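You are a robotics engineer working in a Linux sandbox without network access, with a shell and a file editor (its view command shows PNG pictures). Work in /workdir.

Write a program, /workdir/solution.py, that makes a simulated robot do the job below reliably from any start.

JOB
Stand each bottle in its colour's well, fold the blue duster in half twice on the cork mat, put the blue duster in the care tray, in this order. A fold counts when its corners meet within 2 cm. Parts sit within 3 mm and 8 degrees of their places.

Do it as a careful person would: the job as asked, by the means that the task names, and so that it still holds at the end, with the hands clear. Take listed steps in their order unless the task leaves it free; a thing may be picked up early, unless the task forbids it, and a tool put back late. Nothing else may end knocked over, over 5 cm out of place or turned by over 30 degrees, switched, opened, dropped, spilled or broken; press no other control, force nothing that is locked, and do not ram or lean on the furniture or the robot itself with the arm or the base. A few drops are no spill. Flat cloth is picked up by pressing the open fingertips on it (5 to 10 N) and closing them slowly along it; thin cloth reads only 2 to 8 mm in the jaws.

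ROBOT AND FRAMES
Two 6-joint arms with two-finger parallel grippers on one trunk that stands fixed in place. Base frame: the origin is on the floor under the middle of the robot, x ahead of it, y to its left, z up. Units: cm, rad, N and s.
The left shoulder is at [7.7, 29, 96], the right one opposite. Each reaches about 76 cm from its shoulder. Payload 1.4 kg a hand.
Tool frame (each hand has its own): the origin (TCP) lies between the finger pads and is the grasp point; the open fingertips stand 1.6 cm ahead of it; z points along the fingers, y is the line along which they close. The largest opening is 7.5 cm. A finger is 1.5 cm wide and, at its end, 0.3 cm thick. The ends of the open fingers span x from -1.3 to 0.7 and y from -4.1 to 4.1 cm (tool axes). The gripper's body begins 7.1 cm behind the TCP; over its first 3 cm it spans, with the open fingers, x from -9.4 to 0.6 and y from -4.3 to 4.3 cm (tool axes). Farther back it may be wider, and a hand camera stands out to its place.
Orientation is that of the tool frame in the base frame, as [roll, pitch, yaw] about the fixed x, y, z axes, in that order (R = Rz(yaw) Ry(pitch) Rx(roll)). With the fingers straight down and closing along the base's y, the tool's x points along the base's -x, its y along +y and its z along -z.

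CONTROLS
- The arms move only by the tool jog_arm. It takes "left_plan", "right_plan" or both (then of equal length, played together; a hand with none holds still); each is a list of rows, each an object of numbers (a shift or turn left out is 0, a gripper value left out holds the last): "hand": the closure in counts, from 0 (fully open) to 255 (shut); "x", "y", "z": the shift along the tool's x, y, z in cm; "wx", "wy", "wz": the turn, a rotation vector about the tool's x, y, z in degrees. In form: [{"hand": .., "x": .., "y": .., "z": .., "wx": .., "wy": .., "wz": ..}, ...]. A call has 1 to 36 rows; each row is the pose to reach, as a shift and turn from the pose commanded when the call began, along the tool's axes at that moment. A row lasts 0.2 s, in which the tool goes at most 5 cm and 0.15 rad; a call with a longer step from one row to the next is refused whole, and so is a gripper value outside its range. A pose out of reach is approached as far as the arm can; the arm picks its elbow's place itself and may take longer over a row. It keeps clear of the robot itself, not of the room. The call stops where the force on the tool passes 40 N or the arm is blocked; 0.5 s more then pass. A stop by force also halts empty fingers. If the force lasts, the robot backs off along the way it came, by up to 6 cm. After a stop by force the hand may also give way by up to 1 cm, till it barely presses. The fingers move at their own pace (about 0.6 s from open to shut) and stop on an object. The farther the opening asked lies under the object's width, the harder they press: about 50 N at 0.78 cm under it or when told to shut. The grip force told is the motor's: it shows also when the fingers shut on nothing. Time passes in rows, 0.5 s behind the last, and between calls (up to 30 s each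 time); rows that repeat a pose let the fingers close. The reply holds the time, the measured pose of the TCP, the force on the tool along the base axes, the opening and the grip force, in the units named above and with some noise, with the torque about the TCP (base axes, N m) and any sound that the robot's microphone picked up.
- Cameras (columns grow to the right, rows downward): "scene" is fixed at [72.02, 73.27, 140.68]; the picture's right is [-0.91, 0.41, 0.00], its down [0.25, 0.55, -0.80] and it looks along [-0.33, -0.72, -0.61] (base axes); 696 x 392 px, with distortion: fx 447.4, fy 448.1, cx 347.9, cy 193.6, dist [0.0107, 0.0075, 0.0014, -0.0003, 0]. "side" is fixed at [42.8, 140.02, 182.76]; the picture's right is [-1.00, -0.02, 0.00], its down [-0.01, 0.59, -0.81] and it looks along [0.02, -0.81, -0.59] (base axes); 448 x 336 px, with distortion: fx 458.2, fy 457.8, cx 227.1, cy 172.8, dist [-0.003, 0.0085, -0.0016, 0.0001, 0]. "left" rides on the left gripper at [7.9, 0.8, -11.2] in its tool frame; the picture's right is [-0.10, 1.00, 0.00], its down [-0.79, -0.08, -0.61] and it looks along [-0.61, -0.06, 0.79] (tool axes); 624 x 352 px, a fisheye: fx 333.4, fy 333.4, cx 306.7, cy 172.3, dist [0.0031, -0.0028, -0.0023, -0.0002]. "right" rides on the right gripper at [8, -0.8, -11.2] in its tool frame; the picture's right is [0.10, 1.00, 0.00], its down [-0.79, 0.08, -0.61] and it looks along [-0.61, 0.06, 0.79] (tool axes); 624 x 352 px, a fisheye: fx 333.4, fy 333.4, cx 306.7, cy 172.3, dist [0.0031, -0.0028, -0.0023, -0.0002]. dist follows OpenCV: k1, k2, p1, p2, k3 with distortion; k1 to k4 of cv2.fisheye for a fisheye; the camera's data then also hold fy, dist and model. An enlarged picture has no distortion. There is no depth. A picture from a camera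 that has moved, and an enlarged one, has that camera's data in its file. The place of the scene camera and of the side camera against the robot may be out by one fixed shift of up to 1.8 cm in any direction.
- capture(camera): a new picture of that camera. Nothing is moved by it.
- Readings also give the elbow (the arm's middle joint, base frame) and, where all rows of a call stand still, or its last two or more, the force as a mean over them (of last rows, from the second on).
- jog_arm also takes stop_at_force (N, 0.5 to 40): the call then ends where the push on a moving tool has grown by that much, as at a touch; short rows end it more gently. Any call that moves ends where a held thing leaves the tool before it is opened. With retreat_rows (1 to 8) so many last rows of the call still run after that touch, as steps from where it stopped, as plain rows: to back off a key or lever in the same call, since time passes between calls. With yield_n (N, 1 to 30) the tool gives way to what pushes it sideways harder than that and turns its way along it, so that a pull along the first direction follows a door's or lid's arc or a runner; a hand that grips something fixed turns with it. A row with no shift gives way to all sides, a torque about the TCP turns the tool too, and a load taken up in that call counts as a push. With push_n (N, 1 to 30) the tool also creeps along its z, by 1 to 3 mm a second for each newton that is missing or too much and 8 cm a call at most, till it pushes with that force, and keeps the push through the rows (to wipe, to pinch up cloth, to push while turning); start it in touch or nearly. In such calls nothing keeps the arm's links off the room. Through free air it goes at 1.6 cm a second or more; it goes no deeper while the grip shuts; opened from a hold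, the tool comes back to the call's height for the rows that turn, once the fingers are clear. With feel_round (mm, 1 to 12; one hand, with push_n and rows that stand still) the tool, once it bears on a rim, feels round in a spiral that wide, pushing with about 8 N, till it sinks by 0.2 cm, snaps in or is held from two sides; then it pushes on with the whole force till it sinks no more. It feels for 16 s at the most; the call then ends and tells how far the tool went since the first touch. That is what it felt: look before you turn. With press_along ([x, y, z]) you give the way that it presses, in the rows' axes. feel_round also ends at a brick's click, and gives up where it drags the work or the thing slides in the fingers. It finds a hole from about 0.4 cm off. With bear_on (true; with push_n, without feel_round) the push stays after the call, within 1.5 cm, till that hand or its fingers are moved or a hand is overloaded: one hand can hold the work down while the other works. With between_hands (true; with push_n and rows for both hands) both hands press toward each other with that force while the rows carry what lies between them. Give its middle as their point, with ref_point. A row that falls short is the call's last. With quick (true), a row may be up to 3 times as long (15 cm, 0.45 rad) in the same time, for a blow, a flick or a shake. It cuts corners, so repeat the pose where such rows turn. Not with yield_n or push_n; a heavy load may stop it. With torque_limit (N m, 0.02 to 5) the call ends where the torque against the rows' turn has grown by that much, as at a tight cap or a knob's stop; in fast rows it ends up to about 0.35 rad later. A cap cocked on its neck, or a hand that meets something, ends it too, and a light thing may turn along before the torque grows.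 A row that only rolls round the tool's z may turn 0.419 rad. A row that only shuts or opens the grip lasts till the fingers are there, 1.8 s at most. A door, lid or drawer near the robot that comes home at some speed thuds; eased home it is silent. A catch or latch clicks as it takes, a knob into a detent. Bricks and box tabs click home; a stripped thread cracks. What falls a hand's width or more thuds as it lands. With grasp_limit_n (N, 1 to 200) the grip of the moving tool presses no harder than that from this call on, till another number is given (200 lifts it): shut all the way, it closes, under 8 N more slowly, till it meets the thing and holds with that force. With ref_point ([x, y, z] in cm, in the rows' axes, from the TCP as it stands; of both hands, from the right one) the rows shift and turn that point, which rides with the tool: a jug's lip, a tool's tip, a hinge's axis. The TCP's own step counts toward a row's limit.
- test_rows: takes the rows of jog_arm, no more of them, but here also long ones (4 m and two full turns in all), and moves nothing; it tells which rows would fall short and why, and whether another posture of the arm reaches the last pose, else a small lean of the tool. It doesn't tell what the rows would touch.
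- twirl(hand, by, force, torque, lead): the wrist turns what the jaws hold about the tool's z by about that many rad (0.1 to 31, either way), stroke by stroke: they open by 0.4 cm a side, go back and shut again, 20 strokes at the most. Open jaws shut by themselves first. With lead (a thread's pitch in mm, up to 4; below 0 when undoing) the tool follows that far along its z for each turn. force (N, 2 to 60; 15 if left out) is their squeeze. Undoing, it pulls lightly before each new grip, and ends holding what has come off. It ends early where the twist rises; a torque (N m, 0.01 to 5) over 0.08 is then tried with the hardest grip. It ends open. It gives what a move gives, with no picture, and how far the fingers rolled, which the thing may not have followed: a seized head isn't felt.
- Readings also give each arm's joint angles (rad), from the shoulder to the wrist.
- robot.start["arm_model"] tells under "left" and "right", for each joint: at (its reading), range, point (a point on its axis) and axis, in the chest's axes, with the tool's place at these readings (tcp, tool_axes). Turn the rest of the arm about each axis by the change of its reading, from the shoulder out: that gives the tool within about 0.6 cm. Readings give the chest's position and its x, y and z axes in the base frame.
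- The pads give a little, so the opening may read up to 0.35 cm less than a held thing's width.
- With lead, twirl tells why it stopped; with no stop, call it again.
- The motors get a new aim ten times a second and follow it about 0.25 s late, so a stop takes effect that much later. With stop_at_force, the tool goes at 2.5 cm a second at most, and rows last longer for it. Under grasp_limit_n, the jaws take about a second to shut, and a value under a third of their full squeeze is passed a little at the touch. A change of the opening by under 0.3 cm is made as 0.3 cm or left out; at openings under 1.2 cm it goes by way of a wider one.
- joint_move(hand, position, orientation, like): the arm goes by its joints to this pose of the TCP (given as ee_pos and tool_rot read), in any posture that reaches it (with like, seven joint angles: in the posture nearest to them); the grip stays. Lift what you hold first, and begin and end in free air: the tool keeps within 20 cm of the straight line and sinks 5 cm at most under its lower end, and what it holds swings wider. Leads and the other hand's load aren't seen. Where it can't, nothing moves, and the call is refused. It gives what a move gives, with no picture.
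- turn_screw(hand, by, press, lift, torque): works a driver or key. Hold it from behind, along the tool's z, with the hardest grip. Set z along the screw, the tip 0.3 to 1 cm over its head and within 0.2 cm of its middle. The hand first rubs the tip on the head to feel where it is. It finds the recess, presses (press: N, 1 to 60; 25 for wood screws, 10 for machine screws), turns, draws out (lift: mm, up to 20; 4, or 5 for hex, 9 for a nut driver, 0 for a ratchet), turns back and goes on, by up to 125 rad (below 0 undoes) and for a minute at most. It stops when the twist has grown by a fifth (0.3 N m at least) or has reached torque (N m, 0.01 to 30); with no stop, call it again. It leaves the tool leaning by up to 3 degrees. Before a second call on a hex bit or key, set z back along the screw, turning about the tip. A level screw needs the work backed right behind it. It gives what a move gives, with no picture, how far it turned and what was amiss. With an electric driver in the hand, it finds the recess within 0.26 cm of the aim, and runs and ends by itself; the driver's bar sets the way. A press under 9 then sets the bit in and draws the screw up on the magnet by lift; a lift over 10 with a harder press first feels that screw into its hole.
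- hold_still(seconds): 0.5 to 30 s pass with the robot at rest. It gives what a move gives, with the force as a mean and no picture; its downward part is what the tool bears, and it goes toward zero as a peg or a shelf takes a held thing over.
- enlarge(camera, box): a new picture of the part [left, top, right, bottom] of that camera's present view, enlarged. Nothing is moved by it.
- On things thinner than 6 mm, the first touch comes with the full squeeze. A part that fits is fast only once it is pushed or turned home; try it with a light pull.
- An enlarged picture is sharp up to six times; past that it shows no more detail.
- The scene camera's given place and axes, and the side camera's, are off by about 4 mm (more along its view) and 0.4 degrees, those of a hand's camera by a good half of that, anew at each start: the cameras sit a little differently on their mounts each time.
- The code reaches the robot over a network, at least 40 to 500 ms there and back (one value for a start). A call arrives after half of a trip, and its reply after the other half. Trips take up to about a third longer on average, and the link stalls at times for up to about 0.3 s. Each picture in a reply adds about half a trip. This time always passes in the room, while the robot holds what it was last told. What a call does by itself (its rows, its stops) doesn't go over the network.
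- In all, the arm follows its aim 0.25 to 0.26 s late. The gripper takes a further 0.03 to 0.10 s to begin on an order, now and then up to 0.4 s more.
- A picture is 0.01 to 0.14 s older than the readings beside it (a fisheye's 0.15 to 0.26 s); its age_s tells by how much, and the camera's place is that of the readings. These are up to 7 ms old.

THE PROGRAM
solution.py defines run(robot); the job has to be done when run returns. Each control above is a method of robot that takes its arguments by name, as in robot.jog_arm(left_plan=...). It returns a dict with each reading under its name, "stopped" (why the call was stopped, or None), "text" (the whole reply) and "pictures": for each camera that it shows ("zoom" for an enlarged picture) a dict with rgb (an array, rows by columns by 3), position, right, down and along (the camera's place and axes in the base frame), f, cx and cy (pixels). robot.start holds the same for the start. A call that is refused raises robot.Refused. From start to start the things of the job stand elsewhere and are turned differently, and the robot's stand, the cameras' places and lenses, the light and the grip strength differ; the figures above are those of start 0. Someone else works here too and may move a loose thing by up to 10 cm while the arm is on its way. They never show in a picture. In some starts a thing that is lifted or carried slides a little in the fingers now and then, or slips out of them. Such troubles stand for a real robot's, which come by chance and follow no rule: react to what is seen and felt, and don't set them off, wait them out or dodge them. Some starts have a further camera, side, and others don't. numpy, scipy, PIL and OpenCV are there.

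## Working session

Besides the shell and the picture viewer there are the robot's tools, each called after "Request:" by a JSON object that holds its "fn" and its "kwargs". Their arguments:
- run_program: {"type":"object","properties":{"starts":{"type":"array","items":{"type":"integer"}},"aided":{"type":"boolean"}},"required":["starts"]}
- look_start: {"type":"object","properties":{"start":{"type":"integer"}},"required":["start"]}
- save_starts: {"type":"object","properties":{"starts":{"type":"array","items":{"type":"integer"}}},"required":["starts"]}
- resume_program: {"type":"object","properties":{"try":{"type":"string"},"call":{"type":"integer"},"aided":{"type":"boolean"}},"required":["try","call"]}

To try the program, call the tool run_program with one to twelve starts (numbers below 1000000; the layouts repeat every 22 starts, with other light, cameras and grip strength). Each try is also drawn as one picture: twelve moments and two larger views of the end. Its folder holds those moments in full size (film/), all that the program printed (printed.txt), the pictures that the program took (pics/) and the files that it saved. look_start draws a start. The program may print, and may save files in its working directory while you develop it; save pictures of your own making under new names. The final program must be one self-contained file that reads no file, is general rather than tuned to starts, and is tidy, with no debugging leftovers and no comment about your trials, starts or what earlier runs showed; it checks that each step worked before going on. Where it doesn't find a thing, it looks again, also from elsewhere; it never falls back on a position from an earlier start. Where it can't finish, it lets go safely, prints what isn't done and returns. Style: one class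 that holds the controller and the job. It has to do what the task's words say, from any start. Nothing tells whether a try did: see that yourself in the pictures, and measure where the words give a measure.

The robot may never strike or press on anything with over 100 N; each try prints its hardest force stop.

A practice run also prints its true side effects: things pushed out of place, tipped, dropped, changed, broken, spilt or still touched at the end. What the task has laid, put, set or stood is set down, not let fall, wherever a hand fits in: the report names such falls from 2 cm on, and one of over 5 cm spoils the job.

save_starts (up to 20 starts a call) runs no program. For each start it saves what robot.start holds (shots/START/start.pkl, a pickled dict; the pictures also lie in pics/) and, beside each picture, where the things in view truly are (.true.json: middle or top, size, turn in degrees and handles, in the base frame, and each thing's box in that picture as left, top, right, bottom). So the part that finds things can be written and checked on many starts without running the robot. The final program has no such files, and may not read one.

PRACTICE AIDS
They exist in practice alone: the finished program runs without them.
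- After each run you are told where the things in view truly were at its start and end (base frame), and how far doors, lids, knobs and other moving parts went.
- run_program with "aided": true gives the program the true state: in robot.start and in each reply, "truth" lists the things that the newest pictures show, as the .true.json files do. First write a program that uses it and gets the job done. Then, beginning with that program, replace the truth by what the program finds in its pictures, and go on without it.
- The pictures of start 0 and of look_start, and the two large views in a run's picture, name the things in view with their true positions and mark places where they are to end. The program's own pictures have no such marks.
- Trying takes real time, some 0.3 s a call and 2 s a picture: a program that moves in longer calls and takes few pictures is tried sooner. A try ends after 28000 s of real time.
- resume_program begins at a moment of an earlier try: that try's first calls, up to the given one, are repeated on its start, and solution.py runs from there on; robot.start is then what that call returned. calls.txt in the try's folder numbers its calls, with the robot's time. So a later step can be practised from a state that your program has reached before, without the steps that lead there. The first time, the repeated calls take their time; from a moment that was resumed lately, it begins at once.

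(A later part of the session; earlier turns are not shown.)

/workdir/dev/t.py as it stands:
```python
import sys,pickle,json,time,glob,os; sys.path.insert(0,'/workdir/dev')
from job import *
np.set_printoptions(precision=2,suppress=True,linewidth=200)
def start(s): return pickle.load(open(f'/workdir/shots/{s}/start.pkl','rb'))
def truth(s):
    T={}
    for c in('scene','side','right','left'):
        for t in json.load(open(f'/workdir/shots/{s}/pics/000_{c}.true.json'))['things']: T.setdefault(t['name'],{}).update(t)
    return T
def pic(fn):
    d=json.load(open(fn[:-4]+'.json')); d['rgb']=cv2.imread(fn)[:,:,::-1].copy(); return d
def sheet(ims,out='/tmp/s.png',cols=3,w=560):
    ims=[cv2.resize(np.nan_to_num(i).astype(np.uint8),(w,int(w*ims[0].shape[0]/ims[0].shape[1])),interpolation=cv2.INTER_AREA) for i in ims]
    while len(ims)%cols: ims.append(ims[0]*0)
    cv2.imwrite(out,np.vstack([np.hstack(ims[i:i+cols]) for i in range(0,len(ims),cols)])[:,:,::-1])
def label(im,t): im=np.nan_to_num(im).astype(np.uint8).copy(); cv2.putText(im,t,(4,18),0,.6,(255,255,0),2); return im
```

```bash
cd /workdir; cat src/50_duster.py src/20_outline.py; cat dev/harness.py dev/b.py dev/build.sh
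```

```text
    # ------------------------------------------------------------ seeing the duster

    def duster_votes(self, view, grid):
        """For cells on the mat's plane: 1 where a view shows the duster, -1 where it shows none."""
        rgb = np.nan_to_num(sample(view.rgb, project(view, at_height(grid, self.mat[2] + 0.1))))
        warm, light = warmth(rgb), rgb.sum(-1)
        inside = MAT_SIDE / 2 - abs((grid - self.mat[:2]) @ turn(UP * self.mat_yaw)[:2, :2]).max(-1)
        bare = np.where(inside > 0.3, warm > 0.06, (warm > -0.07) & (light > 220) & (light < 560))
        return (warm < -0.08).astype(np.float32) - bare

    def look_at_duster(self, hands=("left",)):
        """Map the duster from the fixed cameras and these hands' cameras."""
        grid = plane_grid(self.duster_place, 34, MAP_STEP)
        around = at_height(rectangle(self.duster_place, 0, 50), self.mat[2])
        views = [self.look_closer(name, around) for name in self.fixed]
        views += [self.look(hand) for hand in hands]
        votes = np.array([self.duster_votes(view, grid) for view in views])
        mask = ndimage.binary_opening((votes.max(0) > 0) & (votes.min(0) >= 0), iterations=2)
        parts, count = ndimage.label(mask)
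        if count == 0:
            return None
        mask = ndimage.binary_fill_holes(parts == 1 + np.bincount(parts[mask])[1:].argmax())
        return make_map(grid, mask, ~votes.any(0), views)

    def overlook(self, hand, point):
        """A pose from which a hand's camera sees the place past its own fingers."""
        base = self.arms[hand].base[:2]
        place = base + unit(point - base) * np.clip(norm(point - base) - 19, 20, 42)
        place[1] = min(place[1], -8) if hand == "right" else max(place[1], 12)
        return self.reachable(hand, at_height(place, self.mat[2] + 29), 0.2)

    def survey_duster(self, keeper=None):
        """Stand back and map the duster; look from elsewhere too where a part is hidden.

        The `keeper` is a hand that goes on holding it."""
        free = [hand for hand in HANDS if hand != keeper]
        for attempt, hands in enumerate((free[:1], free[:1], free)):
            place = self.work_place() + [6, DUSTER_SIDE / 2] if keeper else self.duster_place
            self.travel({hand: self.overlook(hand, place) if hand in hands
                         else self.lookout(hand, 0.1) for hand in free}, FULL_OPENING)
            duster = self.look_at_duster(hands)
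            if duster is not None:
                self.duster_place = duster.middle
                if keeper or duster.hidden < 3 or attempt == 2:
                    return duster
        raise Unfinished("the duster was not found")

    def shift_seen(self, hand, duster, point, sight):
        """How far a hand's camera sees the duster's outline, within `sight` of a point, off the
        map's; or None if the duster isn't there any more."""
        view, flat, reach = self.look(hand), box_of(duster).filled > 0.95, 6
        missing = (self.duster_votes(view, duster.grid)[duster.mask] < 0).mean()
        votes = self.duster_votes(view, plane_grid(point, sight, MAP_STEP))
        depth = duster.depth_at(plane_grid(point, sight + reach * MAP_STEP, MAP_STEP))
        match = cv2.matchTemplate(np.sign(depth).astype(np.float32), votes, cv2.TM_CCORR)
        depth = depth[reach:-reach, reach:-reach]
        misfit = (abs(votes).sum() - match) / 2 / (abs(votes[abs(depth) < 0.5]).sum() + 1)
        shifts = -plane_grid(np.zeros(2), reach * MAP_STEP, MAP_STEP)
        best = (misfit + 0.04 * norm(shifts) ** 2).argmin()
        self.note("seen", hand, shifts.reshape(-1, 2)[best], misfit.flat[best], misfit[reach, reach], missing)
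        if flat and missing > 0.08:
            return None
        if misfit.flat[best] < 0.45:
            return shifts.reshape(-1, 2)[best]
        return np.zeros(2) if (votes[depth > 0] < 0).mean() < 0.2 and misfit.flat[best] < 3 - 2 * flat else None

    # ------------------------------------------------------------ pinching the duster

    def on_mat(self, place, height=0.0):
        return at_height(place, self.mat[2] + height)

    def pinch_stances(self, spots, holding=()):
        """The stances in which hands pinch at their spots, or None if there are none. A hand
        that is `holding` the duster keeps its fingertips in place and leans to make room."""
        places = [{hand: self.tip(hand) for hand in holding} for _ in range(2)]
        wishes = {hand: self.stance(hand) for hand in holding}
        for hand, spot in spots.items():
            outward = self.outward(hand, spot.anchor)
            facing = outward + wrap(bearing(spot.inward) + np.pi / 2 - outward, np.pi)
            places[0][hand] = self.on_mat(spot.anchor - spot.inward * spot.slide * spot.width / 2, 1.5)
            places[1][hand] = self.on_mat(spot.anchor + 0.5 * direction(outward), -0.5)
            wishes[hand] = upright(facing if spot.facing is None else spot.facing)
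        stances, lack = self.stances_for(places, wishes, level=spots)
        self.note("stances", {h: np.degrees(v).round() for h, v in stances.items()}, lack, *[np.degrees(wishes[h][2]) for h in spots])
        fit = all(norm(stances[hand][:2]) < 1.05 and abs(stances[hand][2] - wishes[hand][2]) < 0.85
                  for hand in spots)
        return stances if fit and lack < 0.9 else None

    def hover(self, places, height, stances):
        """Poses that hold hands' fingertips over places on the mat."""
        return {hand: self.tip_pose(self.on_mat(place, height), stances[hand])
                for hand, place in places.items()}

    def press(self, hand, spot):
        """Bear on the duster and shut the fingers; in a scoop, the outer one does the sliding
        and is kept lower by the thickness of the layers.

        The wrist is turned against the give that the push causes in it."""
        (position, axes), tip, arm = self.pose(hand), self.tip(hand), self.arms[hand]
        wrist = forward(arm, inverse(arm, position, axes)[0])[2][3]
        hinge = at_height(across(direction(self.outward(hand, wrist))), 0)
        spin = -WRIST_GIVE * spot.push * (np.cross(tip - wrist, UP) @ hinge) * hinge
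        swing, down = np.cross(spin, position - wrist), (self.mat[2] - 0.8 - tip[2]) * UP
        closing = at_height(unit(axes[:2, 1]) * np.sign(axes[:2, 1] @ spot.inward), 0)

        def row(sunk, braced, opening):
            tilt = turn(np.cross(closing, UP) * np.arcsin(spot.step / max(opening, 2.2)) * min(2 * sunk, 1))
            still = tip + closing * spot.slide * spot.width / 2 + max(spot.step, 0) * UP
            moved = still - tilt @ (tip - position + closing * spot.slide * opening / 2) - position
            return make_row((moved + down * sunk + swing * braced) @ axes,
                            turn_vector(turn(spin * braced) @ tilt) @ axes, opening)

        rows = [row(sunk, braced, spot.width)
                for sunk, braced in ((0.25, 0), (0.5, 0), (0.75, 0.1), (1, 0.5), *[(1, 1)] * 4)]
        rows += [row(1, 1, opening)
                 for opening in np.linspace(spot.width, spot.end, int(abs(spot.width - spot.end) / 0.55) + 1)[1:]]
        self.jog({hand: rows}, push_n=spot.push, press_along=(-UP @ axes).tolist(), grasp_limit_n=200)
        if not spot.end:
            self.set_fingers([hand], 0)
        return swing, spin

    def ease_up(self, braces, height):
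        """Take back the push and the wrists' turn of a pinch, and lift by about this height."""
        plans = {}
        for hand, (swing, spin) in braces.items():
            axes = self.pose(hand)[1]
            plans[hand] = [make_row(part * ((height + 2) * UP - swing) @ axes, -part * spin @ axes)
                           for part in (0.33, 0.67, 1)]
        self.jog(plans)

    def pinch(self, spots, stances, duster, lift=2.5):
        """Pinch the duster at a spot for each hand and lift it a little. Tells whether all hold it."""
        for hand in stances.keys() - spots.keys():
            if norm(stances[hand] - self.stance(hand)) > 0.05:
                self.move({hand: [self.tip_pose(self.tip(hand), stances[hand])]})
        places = {}
        for hand, spot in spots.items():
            closing = unit(stance_axes(stances[hand])[:2, 1])
            places[hand] = spot.anchor - closing * np.sign(closing @ spot.inward) * spot.slide * spot.width / 2
        above = self.stances_for([{hand: self.on_mat(places[hand], 7) for hand in spots}], stances, stances)[0]
        self.travel(self.hover(places, 7, above), max(spot.width for spot in spots.values()))
        for hand, spot in spots.items():
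            shift = self.shift_seen(hand, duster, places[hand], spot.sight)
            if shift is None or norm(self.tip(hand)[:2] - places[hand]) > 4:
                return False
            places[hand] += shift
        for height in (2.0, 0.9):
            self.move({hand: [pose] for hand, pose in self.hover(places, height, stances).items()}, speed=2.5)
        if any(norm(self.tip(hand) - self.on_mat(places[hand])) > 3.5 for hand in spots):
            return False
        braces = {}
        for hand, spot in spots.items():
            self.note("tip off", hand, self.tip(hand) - self.on_mat(places[hand]), self.stance(hand))
            braces[hand] = self.press(hand, spot)
            self.note("pressed", hand, self.tip(hand) - self.on_mat(spot.anchor))
        self.ease_up(braces, lift)
        self.note("lifted", *[self.opening(hand) for hand in spots], *[self.tip(h) - self.on_mat(p.anchor) for h, p in spots.items()])
        return self.holds_duster(*spots)

    def try_pinch(self, spots, duster, lift=2.5, holding=()):
        stances = self.pinch_stances(spots, holding)
        self.planned(duster, spots)
        return stances is not None and self.pinch(spots, stances, duster, lift)

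    def holds_duster(self, *hands):
        return all(0.06 < self.opening(hand) < 2.5 for hand in hands)

    def sweep(self, lanes, way, path, wishes, speed=2.5):
        """Lead fingertips side by side along a way, through distances from their lanes' starts
        and heights over the mat."""
        return self.lead({hand: [self.on_mat(start + distance * way, height) for distance, height in path]
                          for hand, start in lanes.items()}, wishes, speed)

    def release(self, wipes, opening=2.5):
        """Open hands, stroke the tips that they held flat by these shifts, and lift them clear."""
        stances = {hand: self.stance(hand) for hand in wipes}
        self.set_fingers(wipes, opening)
        self.lead({hand: [self.tip(hand) + at_height(wipe, 0), self.tip(hand) + at_height(1.2 * wipe, 6)]
                   for hand, wipe in wipes.items()}, stances, speed=2.5)

    def let_go(self, hands):
        """Set down what these hands may hold of the duster, open them and lift them clear."""
        holders = [hand for hand in hands if self.holds_duster(hand)]
        self.sweep({hand: self.tip(hand)[:2] for hand in holders}, AHEAD, [(0, 1.5)], None)
        if low := [hand for hand in hands if self.tip(hand)[2] < self.mat[2] + 5]:
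            self.release({hand: 2 * AHEAD * (hand in holders) for hand in low}, 4.5)

# ---------------------------------------------------------------- the duster's outline

def make_map(grid, mask, unseen, views):
    """The duster seen from above: its area, outline and the corners of that outline."""
    depth = MAP_STEP * ndimage.gaussian_filter(
        ndimage.distance_transform_edt(mask) - ndimage.distance_transform_edt(~mask), 1)

    def depth_at(points):
        cells = np.moveaxis((points - grid[0, 0])[..., ::-1] / MAP_STEP, -1, 0)
        return ndimage.map_coordinates(depth, cells.reshape(2, -1), order=1,
                                       mode="nearest").reshape(cells.shape[1:])

    contour = max(cv2.findContours(mask.astype(np.uint8), cv2.RETR_EXTERNAL,
                                   cv2.CHAIN_APPROX_NONE)[0], key=len)
    outline = grid[0, 0] + MAP_STEP * contour[::-1, 0]
    ahead, behind = (np.roll(outline, steps, 0) - outline for steps in (-11, 11))
    angles = np.arctan2((across(ahead) * behind).sum(1), (ahead * behind).sum(1)) % (2 * np.pi)
    angles = ndimage.gaussian_filter1d(angles, 1.5, mode="wrap")
    sharpest = angles == ndimage.minimum_filter1d(angles, 21, mode="wrap")
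    hidden = unseen & (abs(depth + 0.7) < 0.25)
    cut_off = ndimage.uniform_filter(1.0 * hidden, 15)[contour[::-1, 0, 1], contour[::-1, 0, 0]] > 0.06
    return SimpleNamespace(
        grid=grid, mask=mask, views=views, depth_at=depth_at, outline=outline, angles=angles,
        tips=np.flatnonzero(sharpest & (angles < 2.6) & ~cut_off), middle=grid[mask].mean(0),
        area=mask.sum() * MAP_STEP ** 2, hidden=hidden.sum() * MAP_STEP ** 2 / 0.5)


def scoop(rim, inward, bite=3.25, width=4.2, facing=None, step=0.0, end=0.0):
    """A pinch at the rim: one finger holds the cloth down, the other comes from the bare mat.

    For several layers that one is kept lower by `step`. With an `end` wider than `width` it
    strokes outward instead."""
    return SimpleNamespace(anchor=rim + bite * inward, inward=inward, width=width, end=end, facing=facing,
                           slide=1.0, step=step, push=PINCH_FORCE - (step > 0), sight=5)


def ridge(place, along, width=4.5, facing=None, sight=17):
    """A pinch inside the outline: both fingers slide, and push up a ridge between them."""
    return SimpleNamespace(anchor=place, inward=across(along), width=width, end=0.0, facing=facing,
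                           slide=0.0, step=0.0, push=PINCH_FORCE, sight=sight)


def spot_at_tip(duster, tip, deep):
    """A pinch along the middle of a tip of the outline."""
    point = duster.outline[tip]
    inward = unit(duster.grid[duster.mask & (norm(duster.grid - point) < 5)].mean(0) - point)
    return ridge(point + deep * inward, inward, sight=6) if deep else scoop(point, inward, 3.0)


def tips_by(duster, cost):
    """The tips of the outline, in the order of a cost of their places and of their bluntness."""
    costs = cost(duster.outline[duster.tips]) + 4 * np.maximum(duster.angles[duster.tips] - 1.8, 0)
    return [tip for tip_cost, tip in sorted(zip(costs, duster.tips)) if tip_cost < costs.min() + 6]


def box_of(duster):
    """The rectangle round the duster: its sides' ways and lengths, how well it is filled, and a
    function that gives its points by their shares of the way ahead and to the left."""
    angle = wrap(np.radians(cv2.minAreaRect(duster.outline.astype(np.float32))[2]), np.pi / 2)
    ways = np.array([direction(angle), across(direction(angle))])
    low, high = np.percentile(duster.outline @ ways.T, [8, 92], axis=0)
    return SimpleNamespace(ahead=ways[0], left=ways[1], size=high - low,
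                           filled=duster.area / np.prod(high - low),
                           at=lambda *shares: (low + shares * (high - low)) @ ways)


def folds_shown(box):
    """How many neat folds in half a box round the duster tells of, or None. An open duster may
    have a narrow band turned over along its far edge."""
    if box.filled > 0.94 and abs(box.size[1] - DUSTER_SIDE) < SIZE_TOLERANCE and 24 < box.size[0] < 31:
        return 0
    for folds, size in ((1, [HALF_SIDE, DUSTER_SIDE]), (2, [HALF_SIDE] * 2)):
        if box.filled > 0.955 and (abs(box.size - size) < SIZE_TOLERANCE).all():
            return folds
    return None
import sys,pickle,time,traceback,os; sys.path.insert(0,'/workdir/dev')
from job import *
np.set_printoptions(precision=2,suppress=True,linewidth=200)
def fmt(v):
    if isinstance(v,(float,np.floating)): return f'{v:.2f}'
    if isinstance(v,dict): return '{'+', '.join(f'{k}: {fmt(x)}' for k,x in v.items())+'}'
    if isinstance(v,(tuple,list)): return '('+', '.join(fmt(x) for x in v)+')'
    return str(v)
class Spy:
    def __init__(s,robot,n=0):
        s.r=robot; s.start=robot.start; s.Refused=robot.Refused; s.n=n; s.truth={}; s.f=open('log.txt','w'); s.t=0; s.see(robot.start); s.calls=[('start',{},{k:v for k,v in robot.start.items() if k!='pictures'})]
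    def see(s,rep):
        for t in rep.get('truth') or []: s.truth[t['name']]=dict(s.truth.get(t['name'],{}),**t,n=s.n)
    def __getattr__(s,name):
        def call(**k):
            s.n+=1
            rep=getattr(s.r,name)(**k); s.see(rep); s.t=rep.get('t',s.t)
            s.calls.append((name,k,{a:b for a,b in rep.items() if a!='pictures'}))
            if name in('capture','enlarge'): s.f.write(f"  #{s.n} {name} {k['camera']}\n")
            else:
                hs=[h for h in HANDS if h+'_plan' in k or k.get('hand')==h] or HANDS
                o={a:b for a,b in k.items() if not a.endswith('_plan') and a!='press_along'}
                s.f.write(f"  #{s.n} t{rep.get('t')} {name} n={len(k.get(hs[0]+'_plan',[]))} {o or ''} "+' | '.join(f"{h[0]} {rep[h+'_ee_pos']} F{rep[h+'_contact_force']} w{rep[h+'_gripper_width']}" for h in hs)+(f" STOP {rep['stopped']}" if rep.get('stopped') else '')+''.join(' SHORT '+l[:5]+l[l.find('(row'):][:110] for l in rep['text'].split('\n') if 'out of reach' in l)+''.join(' LEANT '+l[:150] for l in rep['text'].split('\n') if 'leant' in l)+''.join(' SND '+l for l in rep['text'].split('\n') if 'sound' in l.lower() or 'hear' in l.lower())+'\n')
            s.f.flush(); return rep
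        return call
class Dev(CareKitJob):
    def note(s,*v):
        s.robot.f.write(' '.join(fmt(x) for x in v)+'\n'); s.robot.f.flush()
    def T(s,name,key='centre'):
        return np.array(s.robot.truth[name][key],float)+s.off
    def get_bearings(s):
        super().get_bearings()
        s.off=s.mat-np.array(s.robot.truth['cork mat']['top']) if 'cork mat' in s.robot.truth else np.zeros(3)
    def corners(s,say=True):
        t=s.robot.truth['blue duster']; k=np.array(t['own_corners'])+s.off
        if say: s.note('TRUE corners',(k-s.mat).round(1).tolist(),'open',t.get('lies_open'),'top',t.get('top_z'),'sides',norm(k-np.roll(k,-1,0)).round(1),'n',t['n'])
        return k
    def look_at_duster(s,*a,**k):
        m=super().look_at_duster(*a,**k)
        if m is not None and 'blue duster' in s.robot.truth:
            s.note('MAP',s.robot.n,'area',m.area,'hidden',m.hidden); s.dump_map(m,s.corners())
        elif m is not None: s.note('MAP',s.robot.n,'area',m.area,'hidden',m.hidden); s.dump_map(m,None)
        return m
    def dump_map(s,m,k):
        tops=[np.nan_to_num(sample(v.rgb,project(v,at_height(plane_grid(m.grid[170,170],34,.1),s.mat[2]+.1)))).clip(0,255).astype(np.uint8) for v in m.views]
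        s.last_map=f'map{s.robot.n:03d}.pkl'
        pickle.dump(dict(mask=np.packbits(m.mask),unseen=np.packbits(m.mask),shape=m.mask.shape,mat=np.r_[m.grid[170,170],s.mat[2]],corners=k,cams=[(v.name,v.position) for v in m.views],tops=[cv2.imencode('.jpg',t,[1,95])[1] for t in tops],truth=s.robot.truth.get('blue duster')),open(f'map{s.robot.n:03d}.pkl','wb'))
    def planned(s,m,spots):
        d=pickle.load(open(s.last_map,'rb')); d['spots']={**d.get('spots',{}),**{h:dict(vars(p),place=p.anchor-p.inward*p.width/2) for h,p in spots.items()}}; pickle.dump(d,open(s.last_map,'wb'))
    def grips(s,tag,hands):
        if 'blue duster' not in s.robot.truth: return
        k=s.corners(False)
        s.note(tag,*[f"{h} w{s.opening(h)} corner{norm(k-s.tip(h)).argmin()} d{norm(k-s.tip(h)).min():.1f}" for h in hands])
    def pinch(s,spots,*a,**k):
        ok=super().pinch(spots,*a,**k); s.note('PINCH',ok,*[f'{h} w{s.opening(h)}' for h in spots]); return ok
    def snap(s,name='scene',hands=HANDS,drop=36):
        p=np.array([s.tip(h) for h in hands]); s.look_closer(name,np.r_[p+[0,5,5],p+[0,-5,5],p+[0,5,-drop],p+[0,-5,-drop]])
    def hang(s,*a):
        r=super().hang(*a); s.grips('HUNG span %.1f'%r,a[0]); return r
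    def stage(s,name,cam='scene',at=None,size=MAT_SIDE):
        at=s.tray.bed if name in('in3','done3') else at
        s.look_closer(cam,at_height(rectangle(s.mat if at is None else at,0,size),s.mat[2]))
        s.note('STAGE',name,s.robot.n,*[(s.tip(h)-s.mat).round(1) for h in HANDS])
        if 'blue duster' in s.robot.truth: s.spread4(name)
    def spread4(s,tag):
        k=s.corners(False); iu=np.triu_indices(4,1); d=norm(k[:,None,:2]-k[None,:,:2]); d3=norm(k[:,None]-k[None])
        s.note('EXP',tag,(k-s.mat).round(1).tolist(),'d',np.sort(d[iu]).round(1),'3D',np.sort(d3[iu]).round(1)[[1,5]])
    def save(s,tag=''):
        d={k:v for k,v in s.__dict__.items() if k!='robot' and not callable(v)}
        d=pickle.loads(pickle.dumps(d))
        for v in list(d['views'].values()): v.rgb=v.rgb.astype(np.float16)
        for l in d['edges_seen'].values():
            for v,e in l:
                if not any(v is w for w in d['views'].values()): v.rgb=None
        d['state']={k:v for k,v in d['state'].items() if k!='pictures'}
        pickle.dump((d,s.robot.n,s.robot.truth),open(f'ck{s.robot.n}{tag}.pkl','wb')); s.note('CHECKPOINT',s.robot.n,tag)
def restore(cls,fn,robot=None):
    d,n,truth=pickle.load(open(fn,'rb')); j=cls.__new__(cls); j.__dict__.update(d)
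    for v in j.views.values(): v.rgb=v.rgb.astype(np.float32)
    if not hasattr(j,'mounts'): j.mounts={h:(j.views[h].given[0]-j.views[h].tool[0])@j.views[h].tool[1] for h in HANDS}
    if robot is not None: j.robot=Spy(robot,n); j.robot.truth={**truth,**j.robot.truth}; j.state=robot.start if 'left_ee_pos' in robot.start else j.state
    else: j.robot=SimpleNamespace(truth=truth,f=sys.stdout,n=n)
    return j
def guarded(job,f):
    t=time.time()
    try: f(); job.note('END ok',job.robot.t,time.time()-t)
    except Exception: job.note(traceback.format_exc()); print(traceback.format_exc()[-70:])
    pickle.dump(job.robot.calls,open('calls.pkl','wb'))

def resume(cls,robot,table):
    st=int(os.getcwd().split('start')[-1].split('_')[0]); return restore(cls,'/workdir/runs/'+table[st],robot)

def start_no(): return int(os.getcwd().split('start')[-1].split('_')[0])

def pop():
    q=open('/workdir/queue.txt').read().strip().split('\n'); open('/workdir/queue.txt','w').write('\n'.join(q[1:])+'\n'); return eval(q[0])

def close(j,h,tag,size=5):
    p=j.tip(h); ax=j.pose(h)[1]; j.views[h].tool=j.reading(h)
    pic=j.robot.enlarge(camera=h,box=[200,90,420,214]) if h=='left' else j.robot.enlarge(camera=h,box=[196,90,416,214])
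    k=j.corners(False); d=k-p; near=np.argsort(norm(d)); near=[i for i in near if norm(d[i])<7]
    u=unit(ax[:2,1]); j.note('STAGE',tag,'w',j.opening(h),'tip',(p-j.mat).round(1),*[f'c{i} y{d[i,:2]@u:.1f} x{d[i,:2]@across(u):.1f} z{k[i,2]-j.mat[2]:.1f}' for i in sorted(near)])
import sys; sys.path.insert(0,'/workdir/dev')
from harness import *
BASE=dict(deep=0,iron=0,istep=-.1,inset=.4,walk=[(5,1.2),(9.5,1.5)],lean2=.3,part3=.55,bite3=1.5,ridge3=0,end3=6.,wipe3=1.5,until=480)
ORDER=[66,67,68,69,70,71,72,73,74,76,81,87]
def variant(st):
    v=dict(BASE); i=ORDER.index(st)
    v.update([dict(iron=1),dict(deep=3.3),dict(deep=4.5)][i%3])
    v.update([{},dict(walk=[(4,1.1),(7.3,1.6),(10,2.)])][i//3%2])
    v.update([{},dict(ridge3=.5)][i%2])
    return v
def run(robot):
    j=Dev(Spy(robot)); st=start_no(); j.rounds=14; j.v=variant(st); j.note('VARIANT',{k:x for k,x in j.v.items() if x!=BASE[k]})
    def f():
        j.get_bearings()
        try: j.stand_bottles()
        except Unfinished as e: j.note('BOTTLES',str(e)); return
        j.fold_and_stow_duster()
    guarded(j,f)
cd /workdir; cat src/*.py > dev/job.py
```

```bash
cd /workdir; cat src/40_bottles.py | sed -n 1,400p
```

```text
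    # ------------------------------------------------------------ bottles and wells

    def search_well(self, colour, views, centre, half, step):
        """The best match of a coloured ring at the tray's height, and how much of it shows."""
        grid = at_height(plane_grid(centre, half + 4, step), self.bench + TRAY_HEIGHT)
        radius = norm(plane_grid(np.zeros(2), 4, step))
        ring = (radius > RING_RADII[0]) & (radius < RING_RADII[1])
        around = ~ring & (radius > 1.2) & (radius < 3.6)
        template = (ring / ring.sum() - around / around.sum()).astype(np.float32)
        scores = [cv2.filter2D(shows_colour(sample(view.rgb, project(view, grid)), colour)
                               .astype(np.float32), -1, template) for view in views]
        best = np.argmax(sum(np.maximum(score, 0) for score in scores))
        return grid.reshape(-1, 3)[best], max(score.flat[best] for score in scores)

    def find_well(self, colour, views):
        """Look for a well's ring and note its place. Tells whether it was seen."""
        place, score = self.search_well(colour, views, self.mat - [0, 20, 0], 45, 0.25)
        if score > 0.25:
            self.wells[colour] = self.search_well(colour, views, place, 0.5, 0.05)[0]
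        return score > 0.25

    def search_fallen(self, colour, views):
        """The foot and the axis of the best match of a lying bottle, and its scores."""
        grid = at_height(plane_grid(self.mat - [0, 20, 0], 45, 0.3), self.bench + 3)
        shares = sum(shows_colour(sample(view.rgb, project(view, grid)), colour) * 1.0 for view in views)
        label = self.ground(grid.reshape(-1, 3)[ndimage.uniform_filter(shares, 11).argmax()])
        matches = []
        for axis in at_height(direction(np.arange(0, 2 * np.pi, 0.15)).T, 0):
            feet = at_height(plane_grid(label - np.mean(LABEL_SPAN) * axis, 3, 0.3), label[2] + BOTTLE_RADIUS)
            matches.append((*match_bottle(colour, views, feet, axis), axis))
        return max(matches, key=lambda match: match[1].sum())

    def find_bottle(self, colour, views):
        """Look for a bottle and note where it stands or lies. Tells whether it was seen."""
        feet = at_height(plane_grid(self.mat - [0, 20, 0], 42, 0.3), self.bench + TRAY_FLOOR / 2)
        foot, scores = match_bottle(colour, views, feet, UP)
        self.lying.pop(colour, None)
        if colour in self.dropped:
            end, lying_scores, axis = self.search_fallen(colour, views)
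            self.note("fallen?", scores, lying_scores, foot, end, axis)
            if lying_scores.sum() > scores.sum() and lying_scores.max() > 0.45:
                end, axis, _ = fit_rims(colour, views, bottle_rim, end, axis, [0.6, 0.6, 0.2, 0.08])
                self.lying[colour] = end, unit(axis * [1, 1, 0])
                self.bottles.pop(colour, None)
                return True
        if scores.max() > 0.45:
            foot = at_height(foot, self.bench + TRAY_FLOOR) if colour in self.seated else self.ground(foot)
            self.bottles[colour] = fit_rims(colour, views, bottle_rim, foot, UP, [0.6, 0.6, 0.2, 1e-3])[0]
        return scores.max() > 0.45

    def find_tray(self, views):
        """Find the wells, by their rings or the bottles in them, and from these the tray.

        Tells whether all were seen."""
        for colour in COLOURS:
            if not (self.find_bottle if colour in self.seated else self.find_well)(colour, views):
                return False
            if colour in self.seated:
                self.wells[colour] = at_height(self.bottles[colour], self.bench + TRAY_HEIGHT)
        rings = np.array(list(self.wells.values()))[:, :2]
        middle = rings.mean(0)
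        if norm(rings - middle).max() > 9:
            return False
        away = across(np.linalg.svd(rings - middle)[2][0])
        away *= np.sign(away @ middle)
        self.tray = SimpleNamespace(middle=middle - WELLS_FROM_TRAY_MIDDLE * away,
                                    bed=middle - WELLS_FROM_TRAY_BED * away, yaw=bearing(away))
        return True

    def find_kit(self, views, held=None):
        """Find the tray and the bottles. Tells whether all were seen."""
        loose = [colour for colour in COLOURS if colour not in self.seated and colour != held]
        return self.find_tray(views) and all(self.find_bottle(colour, views) for colour in loose)

    def seek_kit(self):
        """Look for bottles and tray, from more and more places till all are found."""
        for heading in (None, 0.3, -0.1, 0.7):
            if heading is not None:
                self.travel({"right": self.lookout("right", heading)}, FULL_OPENING)
            if norm(self.views["right"].tool[0] - self.reading("right")[0]) > 0.5:
                self.look("right")
            if self.find_kit([*map(self.look, self.fixed), self.views["right"]]):
                return
        raise Unfinished("a bottle or its well was not found")

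    def room(self, pose, opening, colour):
        """Least gap between the right hand and all but one bottle, less for want of reach."""
        gap = self.clearance(*self.body("right", pose, opening), ignore=colour)
        return min(gap, 1.5) + 20 * min(self.margin("right", pose) - 0.12, 0)

    def best_hold(self, colour, foot, tilt):
        """The roomiest pose of this lean round a bottle standing at `foot`, and its merit."""
        point, options = foot + BOTTLE_GRASP_HEIGHT * UP, []
        for aside in (0, 0.2, -0.2, 0.4, -0.4, 0.65, -0.65, 1.0, -1.0):
            axes = tool_axes(self.outward("right", point) + aside, tilt)
            places = point, point + CARRY_HEIGHT * UP, point - STAND_OFF * axes[:, 2]
            room = min(self.room((place, axes), BOTTLE_OPENING, colour) for place in places)
            options.append((room - 0.5 * abs(aside), (point, axes)))
        return max(options, key=lambda option: option[0])

    def plan_bottle(self, colour):
        """The best lean to take a bottle and to stand it in its well, and its merit."""
        feet = self.bottles[colour], at_height(self.wells[colour], self.bench + TRAY_FLOOR)
        steepest = FLATTEST_HOLD if self.past_rim(feet[0]) > 0 else 1.1
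        return max((min(self.best_hold(colour, foot, tilt)[0] for foot in feet) - 0.4 * abs(tilt - 0.45)
                    - 0.5 * (tilt > FLATTEST_HOLD), tilt) for tilt in np.arange(0.05, steepest, 0.1))

    def take_bottle(self, colour, tilt):
        """Come up to a bottle, look again, and grip it. Tells whether it is held."""
        point, axes = self.best_hold(colour, self.bottles[colour], tilt)[1]
        self.travel({"right": (point - STAND_OFF * axes[:, 2], axes)}, BOTTLE_OPENING)
        expected, view = self.bottles[colour], self.look("right")
        self.find_bottle(colour, [view])
        found = self.bottles.get(colour, expected)
        if found is expected or norm(found - expected) > 1.5:
            self.stand_back(colour)
            return False
        point = self.ground(found) + BOTTLE_GRASP_HEIGHT * UP
        if self.move({"right": [(point, axes)]}, speed=2.5) is None:
            self.settle({"right": (point, axes)}, 0.25)
            self.set_fingers(["right"], 0, grasp_limit_n=BOTTLE_GRIP)
            if self.holds_bottle():
                del self.bottles[colour]
                up = self.pose("right")[1][2]
                self.grip = -BOTTLE_GRASP_HEIGHT * up, up
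                return True
        self.let_go_of_bottle()
        self.stand_back(colour)
        return False

    def stand_back(self, colour):
        """After a mishap with a bottle, go where the hand's camera overlooks the tray."""
        self.dropped.add(colour)
        self.travel({"right": self.overlook("right", self.tray.middle)}, FULL_OPENING)

    def holds_bottle(self):
        return abs(self.opening("right") - 2 * BOTTLE_RADIUS) < 0.6

    def let_go_of_bottle(self, opening=BOTTLE_OPENING - 0.5):
        self.set_fingers(["right"], opening)
        self.shift("right", -STAND_OFF * self.pose("right")[1][:, 2])

    def watch_bottle(self, colour):
        """Note how the held bottle sits in the fingers, as its foot and its axis in tool axes."""
        view, (position, axes), fits = self.look("right"), self.pose("right"), []
        for slide in (0, 1.5, 3.0, 4.5):
            fits.append(fit_rims(colour, [view], bottle_rim,
                                 position + axes @ (self.grip[0] - slide * self.grip[1]),
                                 axes @ self.grip[1], [0.5, 0.5, 0.7, 0.06]))
            if fits[-1][2] > 0.7:
                break
        foot, axis, share = max(fits, key=lambda fit: fit[2])
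        if share > 0.55:
            self.grip = (foot - position) @ axes, axis @ axes
        self.note("held", self.grip[0], axis, [fit[2] for fit in fits], self.slide())

    def slide(self):
        """How far the held bottle has slid down in the fingers."""
        return -self.grip[0] @ self.grip[1] - BOTTLE_GRASP_HEIGHT

    def bottle_path(self, goal):
        """Poses that take the held bottle to this one, round what stands in the way."""
        position, axes = self.pose("right")
        start, spin = at_height(position, goal[0][2]), turn_vector(axes.T @ goal[1])
        vias = at_height(plane_grid((start + goal[0]) / 2, 12, 4), start[2]).reshape(-1, 3)
        ways = [[via] for via in sorted(vias, key=lambda p: norm(p - start) + norm(p - goal[0]))]
        for way in ways + [[place + BOTTLE_HEIGHT * UP for place in (start, goal[0])]]:
            places = np.array([start, *way, goal[0]])
            parts = np.r_[0, np.cumsum(norm(np.diff(places, axis=0)))] + 1e-6
            path = [(np.array([np.interp(part, parts, values) for values in places.T]),
                     axes @ turn(spin * part / parts[-1]))
                    for part in np.linspace(0, parts[-1], int(parts[-1] / 2.1) + 2)]
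            if all(self.clearance(pose[0][None] - 2 * UP, BOTTLE_RADIUS) > 1.2
                   and self.room(pose, 2 * BOTTLE_RADIUS, None) > 0.3 for pose in path[2:-1]):
                break
        return path

    def carry_bottle(self, colour, goal):
        """Take the held bottle to a pose, low over the bench. Wherever it could catch on the tray,
        go in short legs and look before each whether it has slid; if it has slid far, stop where
        it can be stood. Tells whether it got there."""
        path = self.bottle_path(goal)
        risky = [abs(self.past_rim(position)) < BOTTLE_RADIUS + 1 for position, _ in path]
        stops = [0]
        for k in range(1, len(path)):
            if risky[k] and (len(stops) == 1 or k - stops[-1] > 1):
                stops.append(k)
        for first, last in zip(stops, stops[1:] + [len(path)]):
            before = self.slide()
            if first:
                self.watch_bottle(colour)
                if self.slide() > LONGEST_SLIDE and not risky[first - 1]:
                    return False
            leg = path[first - (first > 0 and self.slide() > before + 0.5):last]
            self.move({"right": [(position + self.slide() * UP, axes) for position, axes in leg]})
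            if not self.holds_bottle():
                return False
        return True

    def sight_well(self, colour):
        """The middle of the well's ring in the last picture of the held bottle, or None."""
        view, (position, axes) = self.views["right"], self.pose("right")
        girth = at_height(direction(np.arange(0, 2 * np.pi, 0.4)).T, 0) * (BOTTLE_RADIUS + 0.12)
        blank_out(view, np.array([position + axes @ (self.grip[0] + z * self.grip[1]) + girth
                                  for z in (0, CAP_SPAN[0])]))
        ring = self.search_well(colour, [view], self.wells[colour], 2.0, 0.1)[0]
        ring, _, share = fit_rims(colour, [view], ring_rim, ring, UP, [0.6, 0.6, 0.4, 1e-3])
        self.note("ring", ring, ring - self.wells[colour], share)
        return ring if share > 0.15 else None

    def lower_bottle(self, ring):
        """Lower the held bottle into the ring, and up again if it meets the rim. Tells if it's in."""
        axes, grip = self.pose("right")[1], self.grip
        lean = np.cross(axes @ grip[1], UP)
        axes = turn(unit(lean) * max(norm(lean) - 0.025, 0)) @ axes

        def step_to(height):
            self.move({"right": [(ring + height * UP - axes @ grip[0], axes)]}, speed=0.7)
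            position, turned = self.pose("right")
            self.note("step", height, position + turned @ grip[0] - ring)
            return position + turned @ grip[0] - ring

        off = step_to(1.4)
        for _ in range(6):
            if norm(off[:2]) < 0.15 and off[2] < 0.8 or norm(off[:2]) > 1:
                break
            off = step_to(max(min(off[2] - 0.4, 0.7), min(off[2], 0.3)))
        depth = TRAY_HEIGHT - TRAY_FLOOR
        if norm(off[:2]) < 0.5 and any(step_to(-1.0)[2] < -0.55 for _ in range(2)):
            if any(step_to(-depth - 0.1)[2] < 0.6 - depth for _ in range(2)):
                return True
        self.shift("right", (1.8 - off[2] + depth) * UP)
        return False

    def bring_bottle(self, colour, tilt, short):
        """Carry the held bottle to a place this far short of its well, and look at it there.

        Tells whether it got there."""
        floor = at_height(self.wells[colour], self.bench + TRAY_FLOOR)
        point, axes = self.best_hold(colour, floor, tilt)[1]
        point = point + at_height(-short * direction(self.tray.yaw), CARRY_HEIGHT)
        if not self.carry_bottle(colour, (point, axes)):
            return False
        self.watch_bottle(colour)
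        return True

    def seat_bottle(self, colour, tilt):
        """Carry the held bottle over the tray's floor, look whether the tray is still there, put
        the bottle in its well and let go. Where that fails, the bottle has slid, or the hand lies
        too flat to see the well, stand it on the tray's floor to be taken anew."""
        for attempt in range(4):
            if (not self.bring_bottle(colour, tilt, 12) or tilt > FLATTEST_HOLD
                    or self.slide() > LONGEST_SLIDE or attempt == 3):
                break
            self.find_kit([self.look(name) for name in self.fixed], colour)
            if not self.bring_bottle(colour, tilt, 0):
                break
            ring = self.sight_well(colour)
            if self.slide() <= LONGEST_SLIDE and ring is not None and self.lower_bottle(ring):
                self.let_go_of_bottle()
                foot, axis, share = fit_rims(colour, [self.look("right")], bottle_rim,
                                             self.ground(ring), UP, [0.5, 0.5, 0.7, 0.01])
                self.note("seated", foot - self.ground(ring), axis, share)
                if share > 0.3 and norm(foot - self.ground(ring)) < 1.2:
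                    self.seated.add(colour)
                    self.dropped.discard(colour)
                return
            if not self.holds_bottle():
                break
        if self.holds_bottle():
            self.set_bottle_down()
        self.let_go_of_bottle()
        self.stand_back(colour)

    def set_bottle_down(self):
        (position, axes), (foot, axis) = self.pose("right"), self.grip
        floor = self.ground(position + axes @ foot)
        axes = turn(np.cross(axes @ axis, UP)) @ axes
        for height in (1.2, -0.2):
            self.move({"right": [(floor + height * UP - axes @ foot, axes)]}, speed=1.0)

    def holds_on_fallen(self, colour):
        """Ways to grip a lying bottle by its body or its cap: their merits, the poses, and the
        widths that the fingers meet."""
        foot, axis = self.lying[colour]
        side = np.cross(UP, axis)
        for (height, radius), along, aside, sense in itertools.product(
                ((7.0, BOTTLE_RADIUS), (CAP_MIDDLE, CAP_RADIUS)), (0.7, 0.4, 0, -0.4, -0.8),
                (0, 0.3, -0.3, 0.6, -0.6), (1, -1)):
            axes = turn(axis * aside) @ turn(side * along) @ np.c_[-sense * axis, sense * side, -UP]
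            point = foot + height * axis - 0.7 * axes[:, 2]
            if radius == BOTTLE_RADIUS or along < 0.5:
                room = min(self.room((point - back * axes[:, 2], axes), 2 * radius + 1, None)
                           for back in (0, STAND_OFF))
                yield min(room, 0.6) - 0.3 * abs(aside) + 0.2 * radius, (point, axes), 2 * radius

    def plan_raising(self, colour):
        """The best hold on a lying bottle, its width, and the pose that then stands it on the
        tray's floor. Where none does, that pose lays it across the floor for a better hold."""
        foot, axis = self.lying[colour]
        ahead, options = at_height(direction(self.tray.yaw), 0), []
        frame, left = np.c_[axis, np.cross(UP, axis), UP], np.cross(UP, ahead)
        floors = [self.ground(self.tray.bed) + x * ahead + y * left for x, y in ((0, 0), (-2, 6), (-2, -6))]
        ends = [(0, floor, turn(UP * spin) @ np.c_[UP, left, -ahead])
                for floor in floors for spin in np.arange(0, 2 * np.pi, 0.35)]
        ends += [(-0.8, floor - 5.4 * way + BOTTLE_RADIUS * UP, np.c_[way, np.cross(UP, way), UP])
                 for floor in floors[:1] for way in (left, -left)]
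        for merit, (point, axes), width in sorted(self.holds_on_fallen(colour), key=lambda hold: -hold[0]):
            for bonus, end, turned in ends:
                if options and merit + bonus <= max(option[0] for option in options):
                    continue
                goal = end + turned @ frame.T @ (point - foot), turned @ frame.T @ axes
                room = min(self.room((place, goal[1]), width + 1, None) for place in (
                    goal[0], goal[0] + SWING_HEIGHT * UP, goal[0] - STAND_OFF * goal[1][:, 2]))
                options.append((merit + bonus + min(room - 0.4, 0), (point, axes), width, goal))
        return max(options, key=lambda option: option[0])

    def raise_bottle(self, colour):
        """Take a fallen bottle, turn it in the air and set it down in the tray."""
        merit, (point, axes), width, goal = self.plan_raising(colour)
        self.note("raising", merit, point, stance_of(axes), width, goal[0], stance_of(goal[1]))
        self.travel({"right": (point - STAND_OFF * axes[:, 2], axes)}, BOTTLE_OPENING)
        foot, axis = self.lying[colour]
        if self.find_bottle(colour, [self.look("right")]) and colour in self.lying:
            (seen_foot, seen_axis), height = self.lying[colour], (point - foot) @ axis
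            shift = seen_foot - foot + height * (seen_axis - axis)
            if norm(shift) < 2 and seen_axis @ axis > 0.95:
                point, axes = point + shift * [1, 1, 0], turn(np.cross(axis, seen_axis)) @ axes
                for back in (3.0, 0.0):
                    self.move({"right": [(point - back * axes[:, 2], axes)]}, 2.0, width + 1)
                    self.settle({"right": (point - back * axes[:, 2], axes)}, 0.25)
                self.set_fingers(["right"], 0, grasp_limit_n=BOTTLE_GRIP)
                if abs(self.opening("right") - width) < 0.6 and not self.shift("right", SWING_HEIGHT * UP):
                    if not self.travel({"right": (goal[0] + SWING_HEIGHT * UP, goal[1])}):
                        for height, speed in ((1.5, 3.0), (-0.2, 0.8)):
                            self.move({"right": [(goal[0] + height * UP, goal[1])]}, speed)
                self.let_go_of_bottle(width + 1.5)
        self.stand_back(colour)

    def stand_bottles(self):
        for _ in range(14):
            self.seek_kit()
            self.seated |= {colour for colour, foot in self.bottles.items()
                            if norm(foot[:2] - self.wells[colour][:2]) < 1.2}
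            if len(self.seated) == len(COLOURS):
                return
            if self.lying:
                self.raise_bottle(next(iter(self.lying)))
                continue
            plans = {colour: self.plan_bottle(colour) for colour in COLOURS if colour not in self.seated}
            colour = max(plans, key=lambda c: plans[c][0] - 0.02 * self.bottles[c][0])
            self.note("plans", plans)
            if self.take_bottle(colour, plans[colour][1]):
                self.seat_bottle(colour, plans[colour][1])
        raise Unfinished("a bottle could not be stood in its well")
```

```bash
cd /workdir; cat dev/curls.py dev/crop.py dev/dg.py dev/ex.py; python3 dev/curls.py 086; python3 dev/curls.py 082 | head -40
```

```text
from t import *
import re,pickle
ims=[]
for d in sorted(glob.glob(f'/workdir/runs/{sys.argv[1]}*'),key=lambda d:int(d.split('start')[-1].split('_')[0])):
    L=open(d+'/log.txt').read().split('\n'); hist=[]
    for i,l in enumerate(L):
        if l.startswith('MAP'): n=int(l.split()[1])
        if l.startswith('HUNG'): hist.append(''.join(a[0]+b for a,b in re.findall(r'(left|right) w[\d.]+ corner(\d)',l)))
        if l.startswith('STAGE pinched1'):
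            m=pickle.load(open(f'{d}/map{n:03d}.pkl','rb')); k=m['corners']; mask=np.unpackbits(m['mask'])[:np.prod(m['shape'])].reshape(m['shape'])>0
            g=plane_grid(m['mat'][:2],34,MAP_STEP); b=box_of(make_map(g,mask,mask&False,[]))
            out=[]
            for j,c in enumerate(k):
                s=np.array([(c[:2]-b.at(.5,.5))@w for w in(b.ahead,b.left)]); out.append(f"c{j}{'NF'[int(s[0]>0)]}{'RL'[int(s[1]>0)]} {14.6-abs(s[0]):.1f},{14.6-abs(s[1]):.1f},{c[2]-m['mat'][2]:.1f}")
            print(d[-7:],' '.join(hist),'|',' | '.join(sorted(out,key=lambda s:s[2:4])))
            im=cv2.imdecode(m['tops'][0],1); c=(b.at(.5,.5)-m['mat'][:2])*10+340; im=im[int(c[1])-175:int(c[1])+175,int(c[0])-175:int(c[0])+175]
            ims.append(label(np.ascontiguousarray(np.clip(im.transpose(1,0,2)[::-1,::-1]*1.2,0,255).astype(np.uint8)),d[-2:])); break
sheet(ims,cols=5,w=290)
from t import *
import re,pickle
# crops round true corners in the STAGE pictures: crop.py runs stage corner|top
ims=[]
for r in sys.argv[1].split(','):
  for d in sorted(glob.glob(f'/workdir/runs/{r}*')):
    L=open(d+'/log.txt').read().split('\n')
    fs=[f for f in sorted(glob.glob(d+'/pics/*.png'),key=lambda f:int(os.path.basename(f).split('_')[0])) if not os.path.basename(f).startswith('000')]
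    pics=[i for i,l in enumerate(L) if re.match(r'  #\d+ (enlarge|capture)',l)]; fs=fs[-len(pics):]
    ck=pickle.load(open(sorted(glob.glob(d+'/ck*.pkl'))[0],'rb'))[0] if glob.glob(d+'/ck*.pkl') else None
    if ck is None: continue
    for i,l in enumerate(L):
        if l.startswith('STAGE') and l.split()[1] in sys.argv[2].split(','):
            e=L[i+2] if L[i+1].startswith('TRUE') else L[i+1]; k=np.array(eval(e[e.find('(('):e.find('))')+2]))+ck['mat']
            f=fs[pics.index(max(p for p in pics if p<i))]; p=pic(f); j=CareKitJob.__new__(CareKitJob); j.__dict__.update(ck); v=j.make_view('scene',p)
            for c in ([int(x) for x in sys.argv[3]] if sys.argv[3]!='top' else [k[:,2].argmax()]):
                px=project(v,k[c]); s=norm(project(v,k[c]+v.axes[:,0]*3.5)-px); M=np.array([[140/s,0,140-px[0]*140/s],[0,140/s,140-px[1]*140/s]])
                im=cv2.warpAffine(np.clip(p['rgb']*1.3,0,255).astype(np.uint8),M,(280,280),flags=cv2.INTER_CUBIC); cv2.circle(im,(140,140),3,(255,0,0),1)
                ims.append(label(im,d.split('/')[-1].replace('_start',' ')+' '+l.split()[1]+f' c{c}'))
            if len(sys.argv)>4: break
sheet(ims,cols=5,w=280)
from t import *
import re
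for d in sorted(glob.glob(f'/workdir/runs/{sys.argv[1]}*'),key=lambda d:int(d.split('start')[-1].split('_')[0])):
    out=[]
    for l in open(d+'/log.txt'):
        l=l.strip()
        if l.startswith('BOX'): out.append('\n B'+l.split()[1]+l.split()[2][0]+l.split()[3][0]+' '+re.sub(r'\s+',' ',l[l.rfind('['):]))
        elif l.startswith('VARIANT'): out.append(l[8:])
        elif l.startswith('PINCH'): out.append(l.replace('PINCH ','P').replace('left ','l').replace('right ','r').replace('True','+').replace('False','-'))
        elif l.startswith('HUNG'): out.append(re.sub(r' w[\d.]+','',l).replace('HUNG span ','H').replace('left corner','l').replace('right corner','r'))
        elif l.startswith('STAGE') and 'survey' not in l: out.append(l.split()[1])
        elif l.startswith('EXP') and re.match('EXP (survey[123]|tray)',l): out.append(re.sub(r'\s+',' ',l[l.find(' d '):]))
        elif l.startswith(('BOTTLES','END')): out.append(l)
        elif 'STOP' in l and 'stop_at_force' not in l: out.append('STOP'+l.split()[0]+l[l.find('STOP')+4:][:40])
        elif 'SHORT' in l: out.append('short'+l.split()[0])
    print('==',d.split('/')[-1],' '.join(out))
from t import *
import re
from callpics import fit
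ims=[]
for r in sys.argv[1].split(','):
    d=glob.glob(f'/workdir/runs/{r}*')[0]; print('==',d[-11:]); L=open(d+'/log.txt').read().split('\n')
    fs=[f for f in sorted(glob.glob(d+'/pics/*.png'),key=lambda f:int(os.path.basename(f).split('_')[0])) if not os.path.basename(f).startswith('000')]
    pics=[i for i,l in enumerate(L) if re.match(r'  #\d+ (enlarge|capture)',l)]; fs=fs[-len(pics):]
    for i,l in enumerate(L):
        if re.match(r'VARIANT|GRIP|HUNG|EXP|PINCH|pressed|stances|Trace|\w*Error',l): print(l.strip()[:170])
        elif 'STOP' in l or 'SHORT' in l: print(l.split()[0],l[max(l.find('STOP'),l.find('SHORT')):][:110].strip())
        if l.startswith('STAGE') and (len(sys.argv)<4 or l.split()[1] in sys.argv[3].split(',')): ims.append((d.split('/')[-1][:3]+' '+l.split()[1],fs[pics.index(max(p for p in pics if p<i))]))
cols=int(sys.argv[2]); w=1400//cols; asp=float(os.environ.get("A",.62))
sheet([label(fit(np.clip(pic(f)['rgb']*1.3,0,255).astype(np.uint8),w,int(w*asp)),t) for t,f in ims],cols=cols,w=w)
start66 l1r3 l1r2 l3r2 | c3FL 0.8,1.4,1.1 | c2FR -0.4,0.4,1.1 | c0NL 0.5,-0.0,0.8 | c1NR 0.7,0.2,0.1
start69 l1r3 l1r2 l0r3 | c0FL -0.2,0.5,0.8 | c3FR 1.0,1.4,1.0 | c1NL 1.2,1.6,2.2 | c2NR -0.1,0.2,0.6
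start72 l1r3 l1r0 l3r0 l2r1 | c2FL 4.0,0.7,1.8 | c1FR 3.1,4.4,2.1 | c3NL 1.9,1.2,0.1 | c0NR 1.6,0.8,1.6
start76 l1r3 l1r0 l3r0 | c3FL 1.7,2.5,0.3 | c0FR 0.1,0.1,0.9 | c2NL 0.4,0.3,0.1 | c1NR 0.8,-0.1,0.1
start81 l1r3 l1r2 l3r2 l3r0 l1r0 | c1FL 4.8,0.7,1.7 | c0FR -1.2,3.3,0.3 | c2NL 3.8,-0.4,0.1 | c3NR 2.1,0.8,1.0
start44 l1r3 l1r0 l3r0 l3r2 | c3FL 6.4,5.0,0.9 | c2FR -0.2,0.2,0.4 | c0NL 0.4,0.7,1.0 | c1NR 0.1,0.4,0.1
start45 l1r3 l1r2 l3r2 | c3FL 0.7,1.3,0.7 | c2FR -0.2,0.0,0.6 | c0NL 0.9,0.0,1.2 | c1NR 0.2,0.1,0.1
start46 l1r3 l1r2 l0r3 | c1FL 1.3,0.7,0.2 | c2FR 0.1,0.2,0.1 | c0NL -0.1,0.1,1.2 | c3NR 1.4,2.2,0.1
start47 l1r3 l1r2 l3r2 | c3FL 1.0,1.1,1.0 | c2FR 0.0,0.3,0.1 | c0NL 0.0,0.0,0.7 | c1NR 3.4,3.6,0.1
start50 l1r3 l1r0 l3r0 | c3FL 1.2,2.8,1.5 | c0FR -0.1,1.4,0.1 | c2NL 0.2,0.0,0.1 | c1NR 0.8,-0.4,0.1
start51 l1r3 l1r2 l0r3 | c1FL 1.8,2.3,0.1 | c2FR 0.1,0.0,0.0 | c0NL 0.5,-0.2,0.1 | c3NR 0.6,1.6,0.8
start52 l1r3 l1r0 l3r0 | c3FL 0.7,1.4,0.9 | c0FR 0.1,2.1,0.4 | c2NL 0.4,0.1,-0.2 | c1NR 1.0,0.6,0.7
start54 l1r3 l1r0 l3r0 l2r1 l3r0 | c3FL 1.5,2.0,1.6 | c0FR 0.2,1.4,0.4 | c2NL 0.3,-0.1,0.1 | c1NR 0.3,0.6,0.9
start59 l1r3 l1r0 l3r0 | c3FL 0.8,1.0,0.9 | c0FR -0.1,-0.3,0.1 | c2NL 0.1,-0.1,0.1 | c1NR 0.0,0.2,0.0
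start65 l1r3 l1r0 l3r0 l3r1 l0r1 l3r2 l3r2 l0r1 | c3FL 1.3,1.1,0.8 | c2FR 0.5,-0.2,0.4 | c0NL 0.4,0.2,0.1 | c1NR 0.9,1.1,0.1
```

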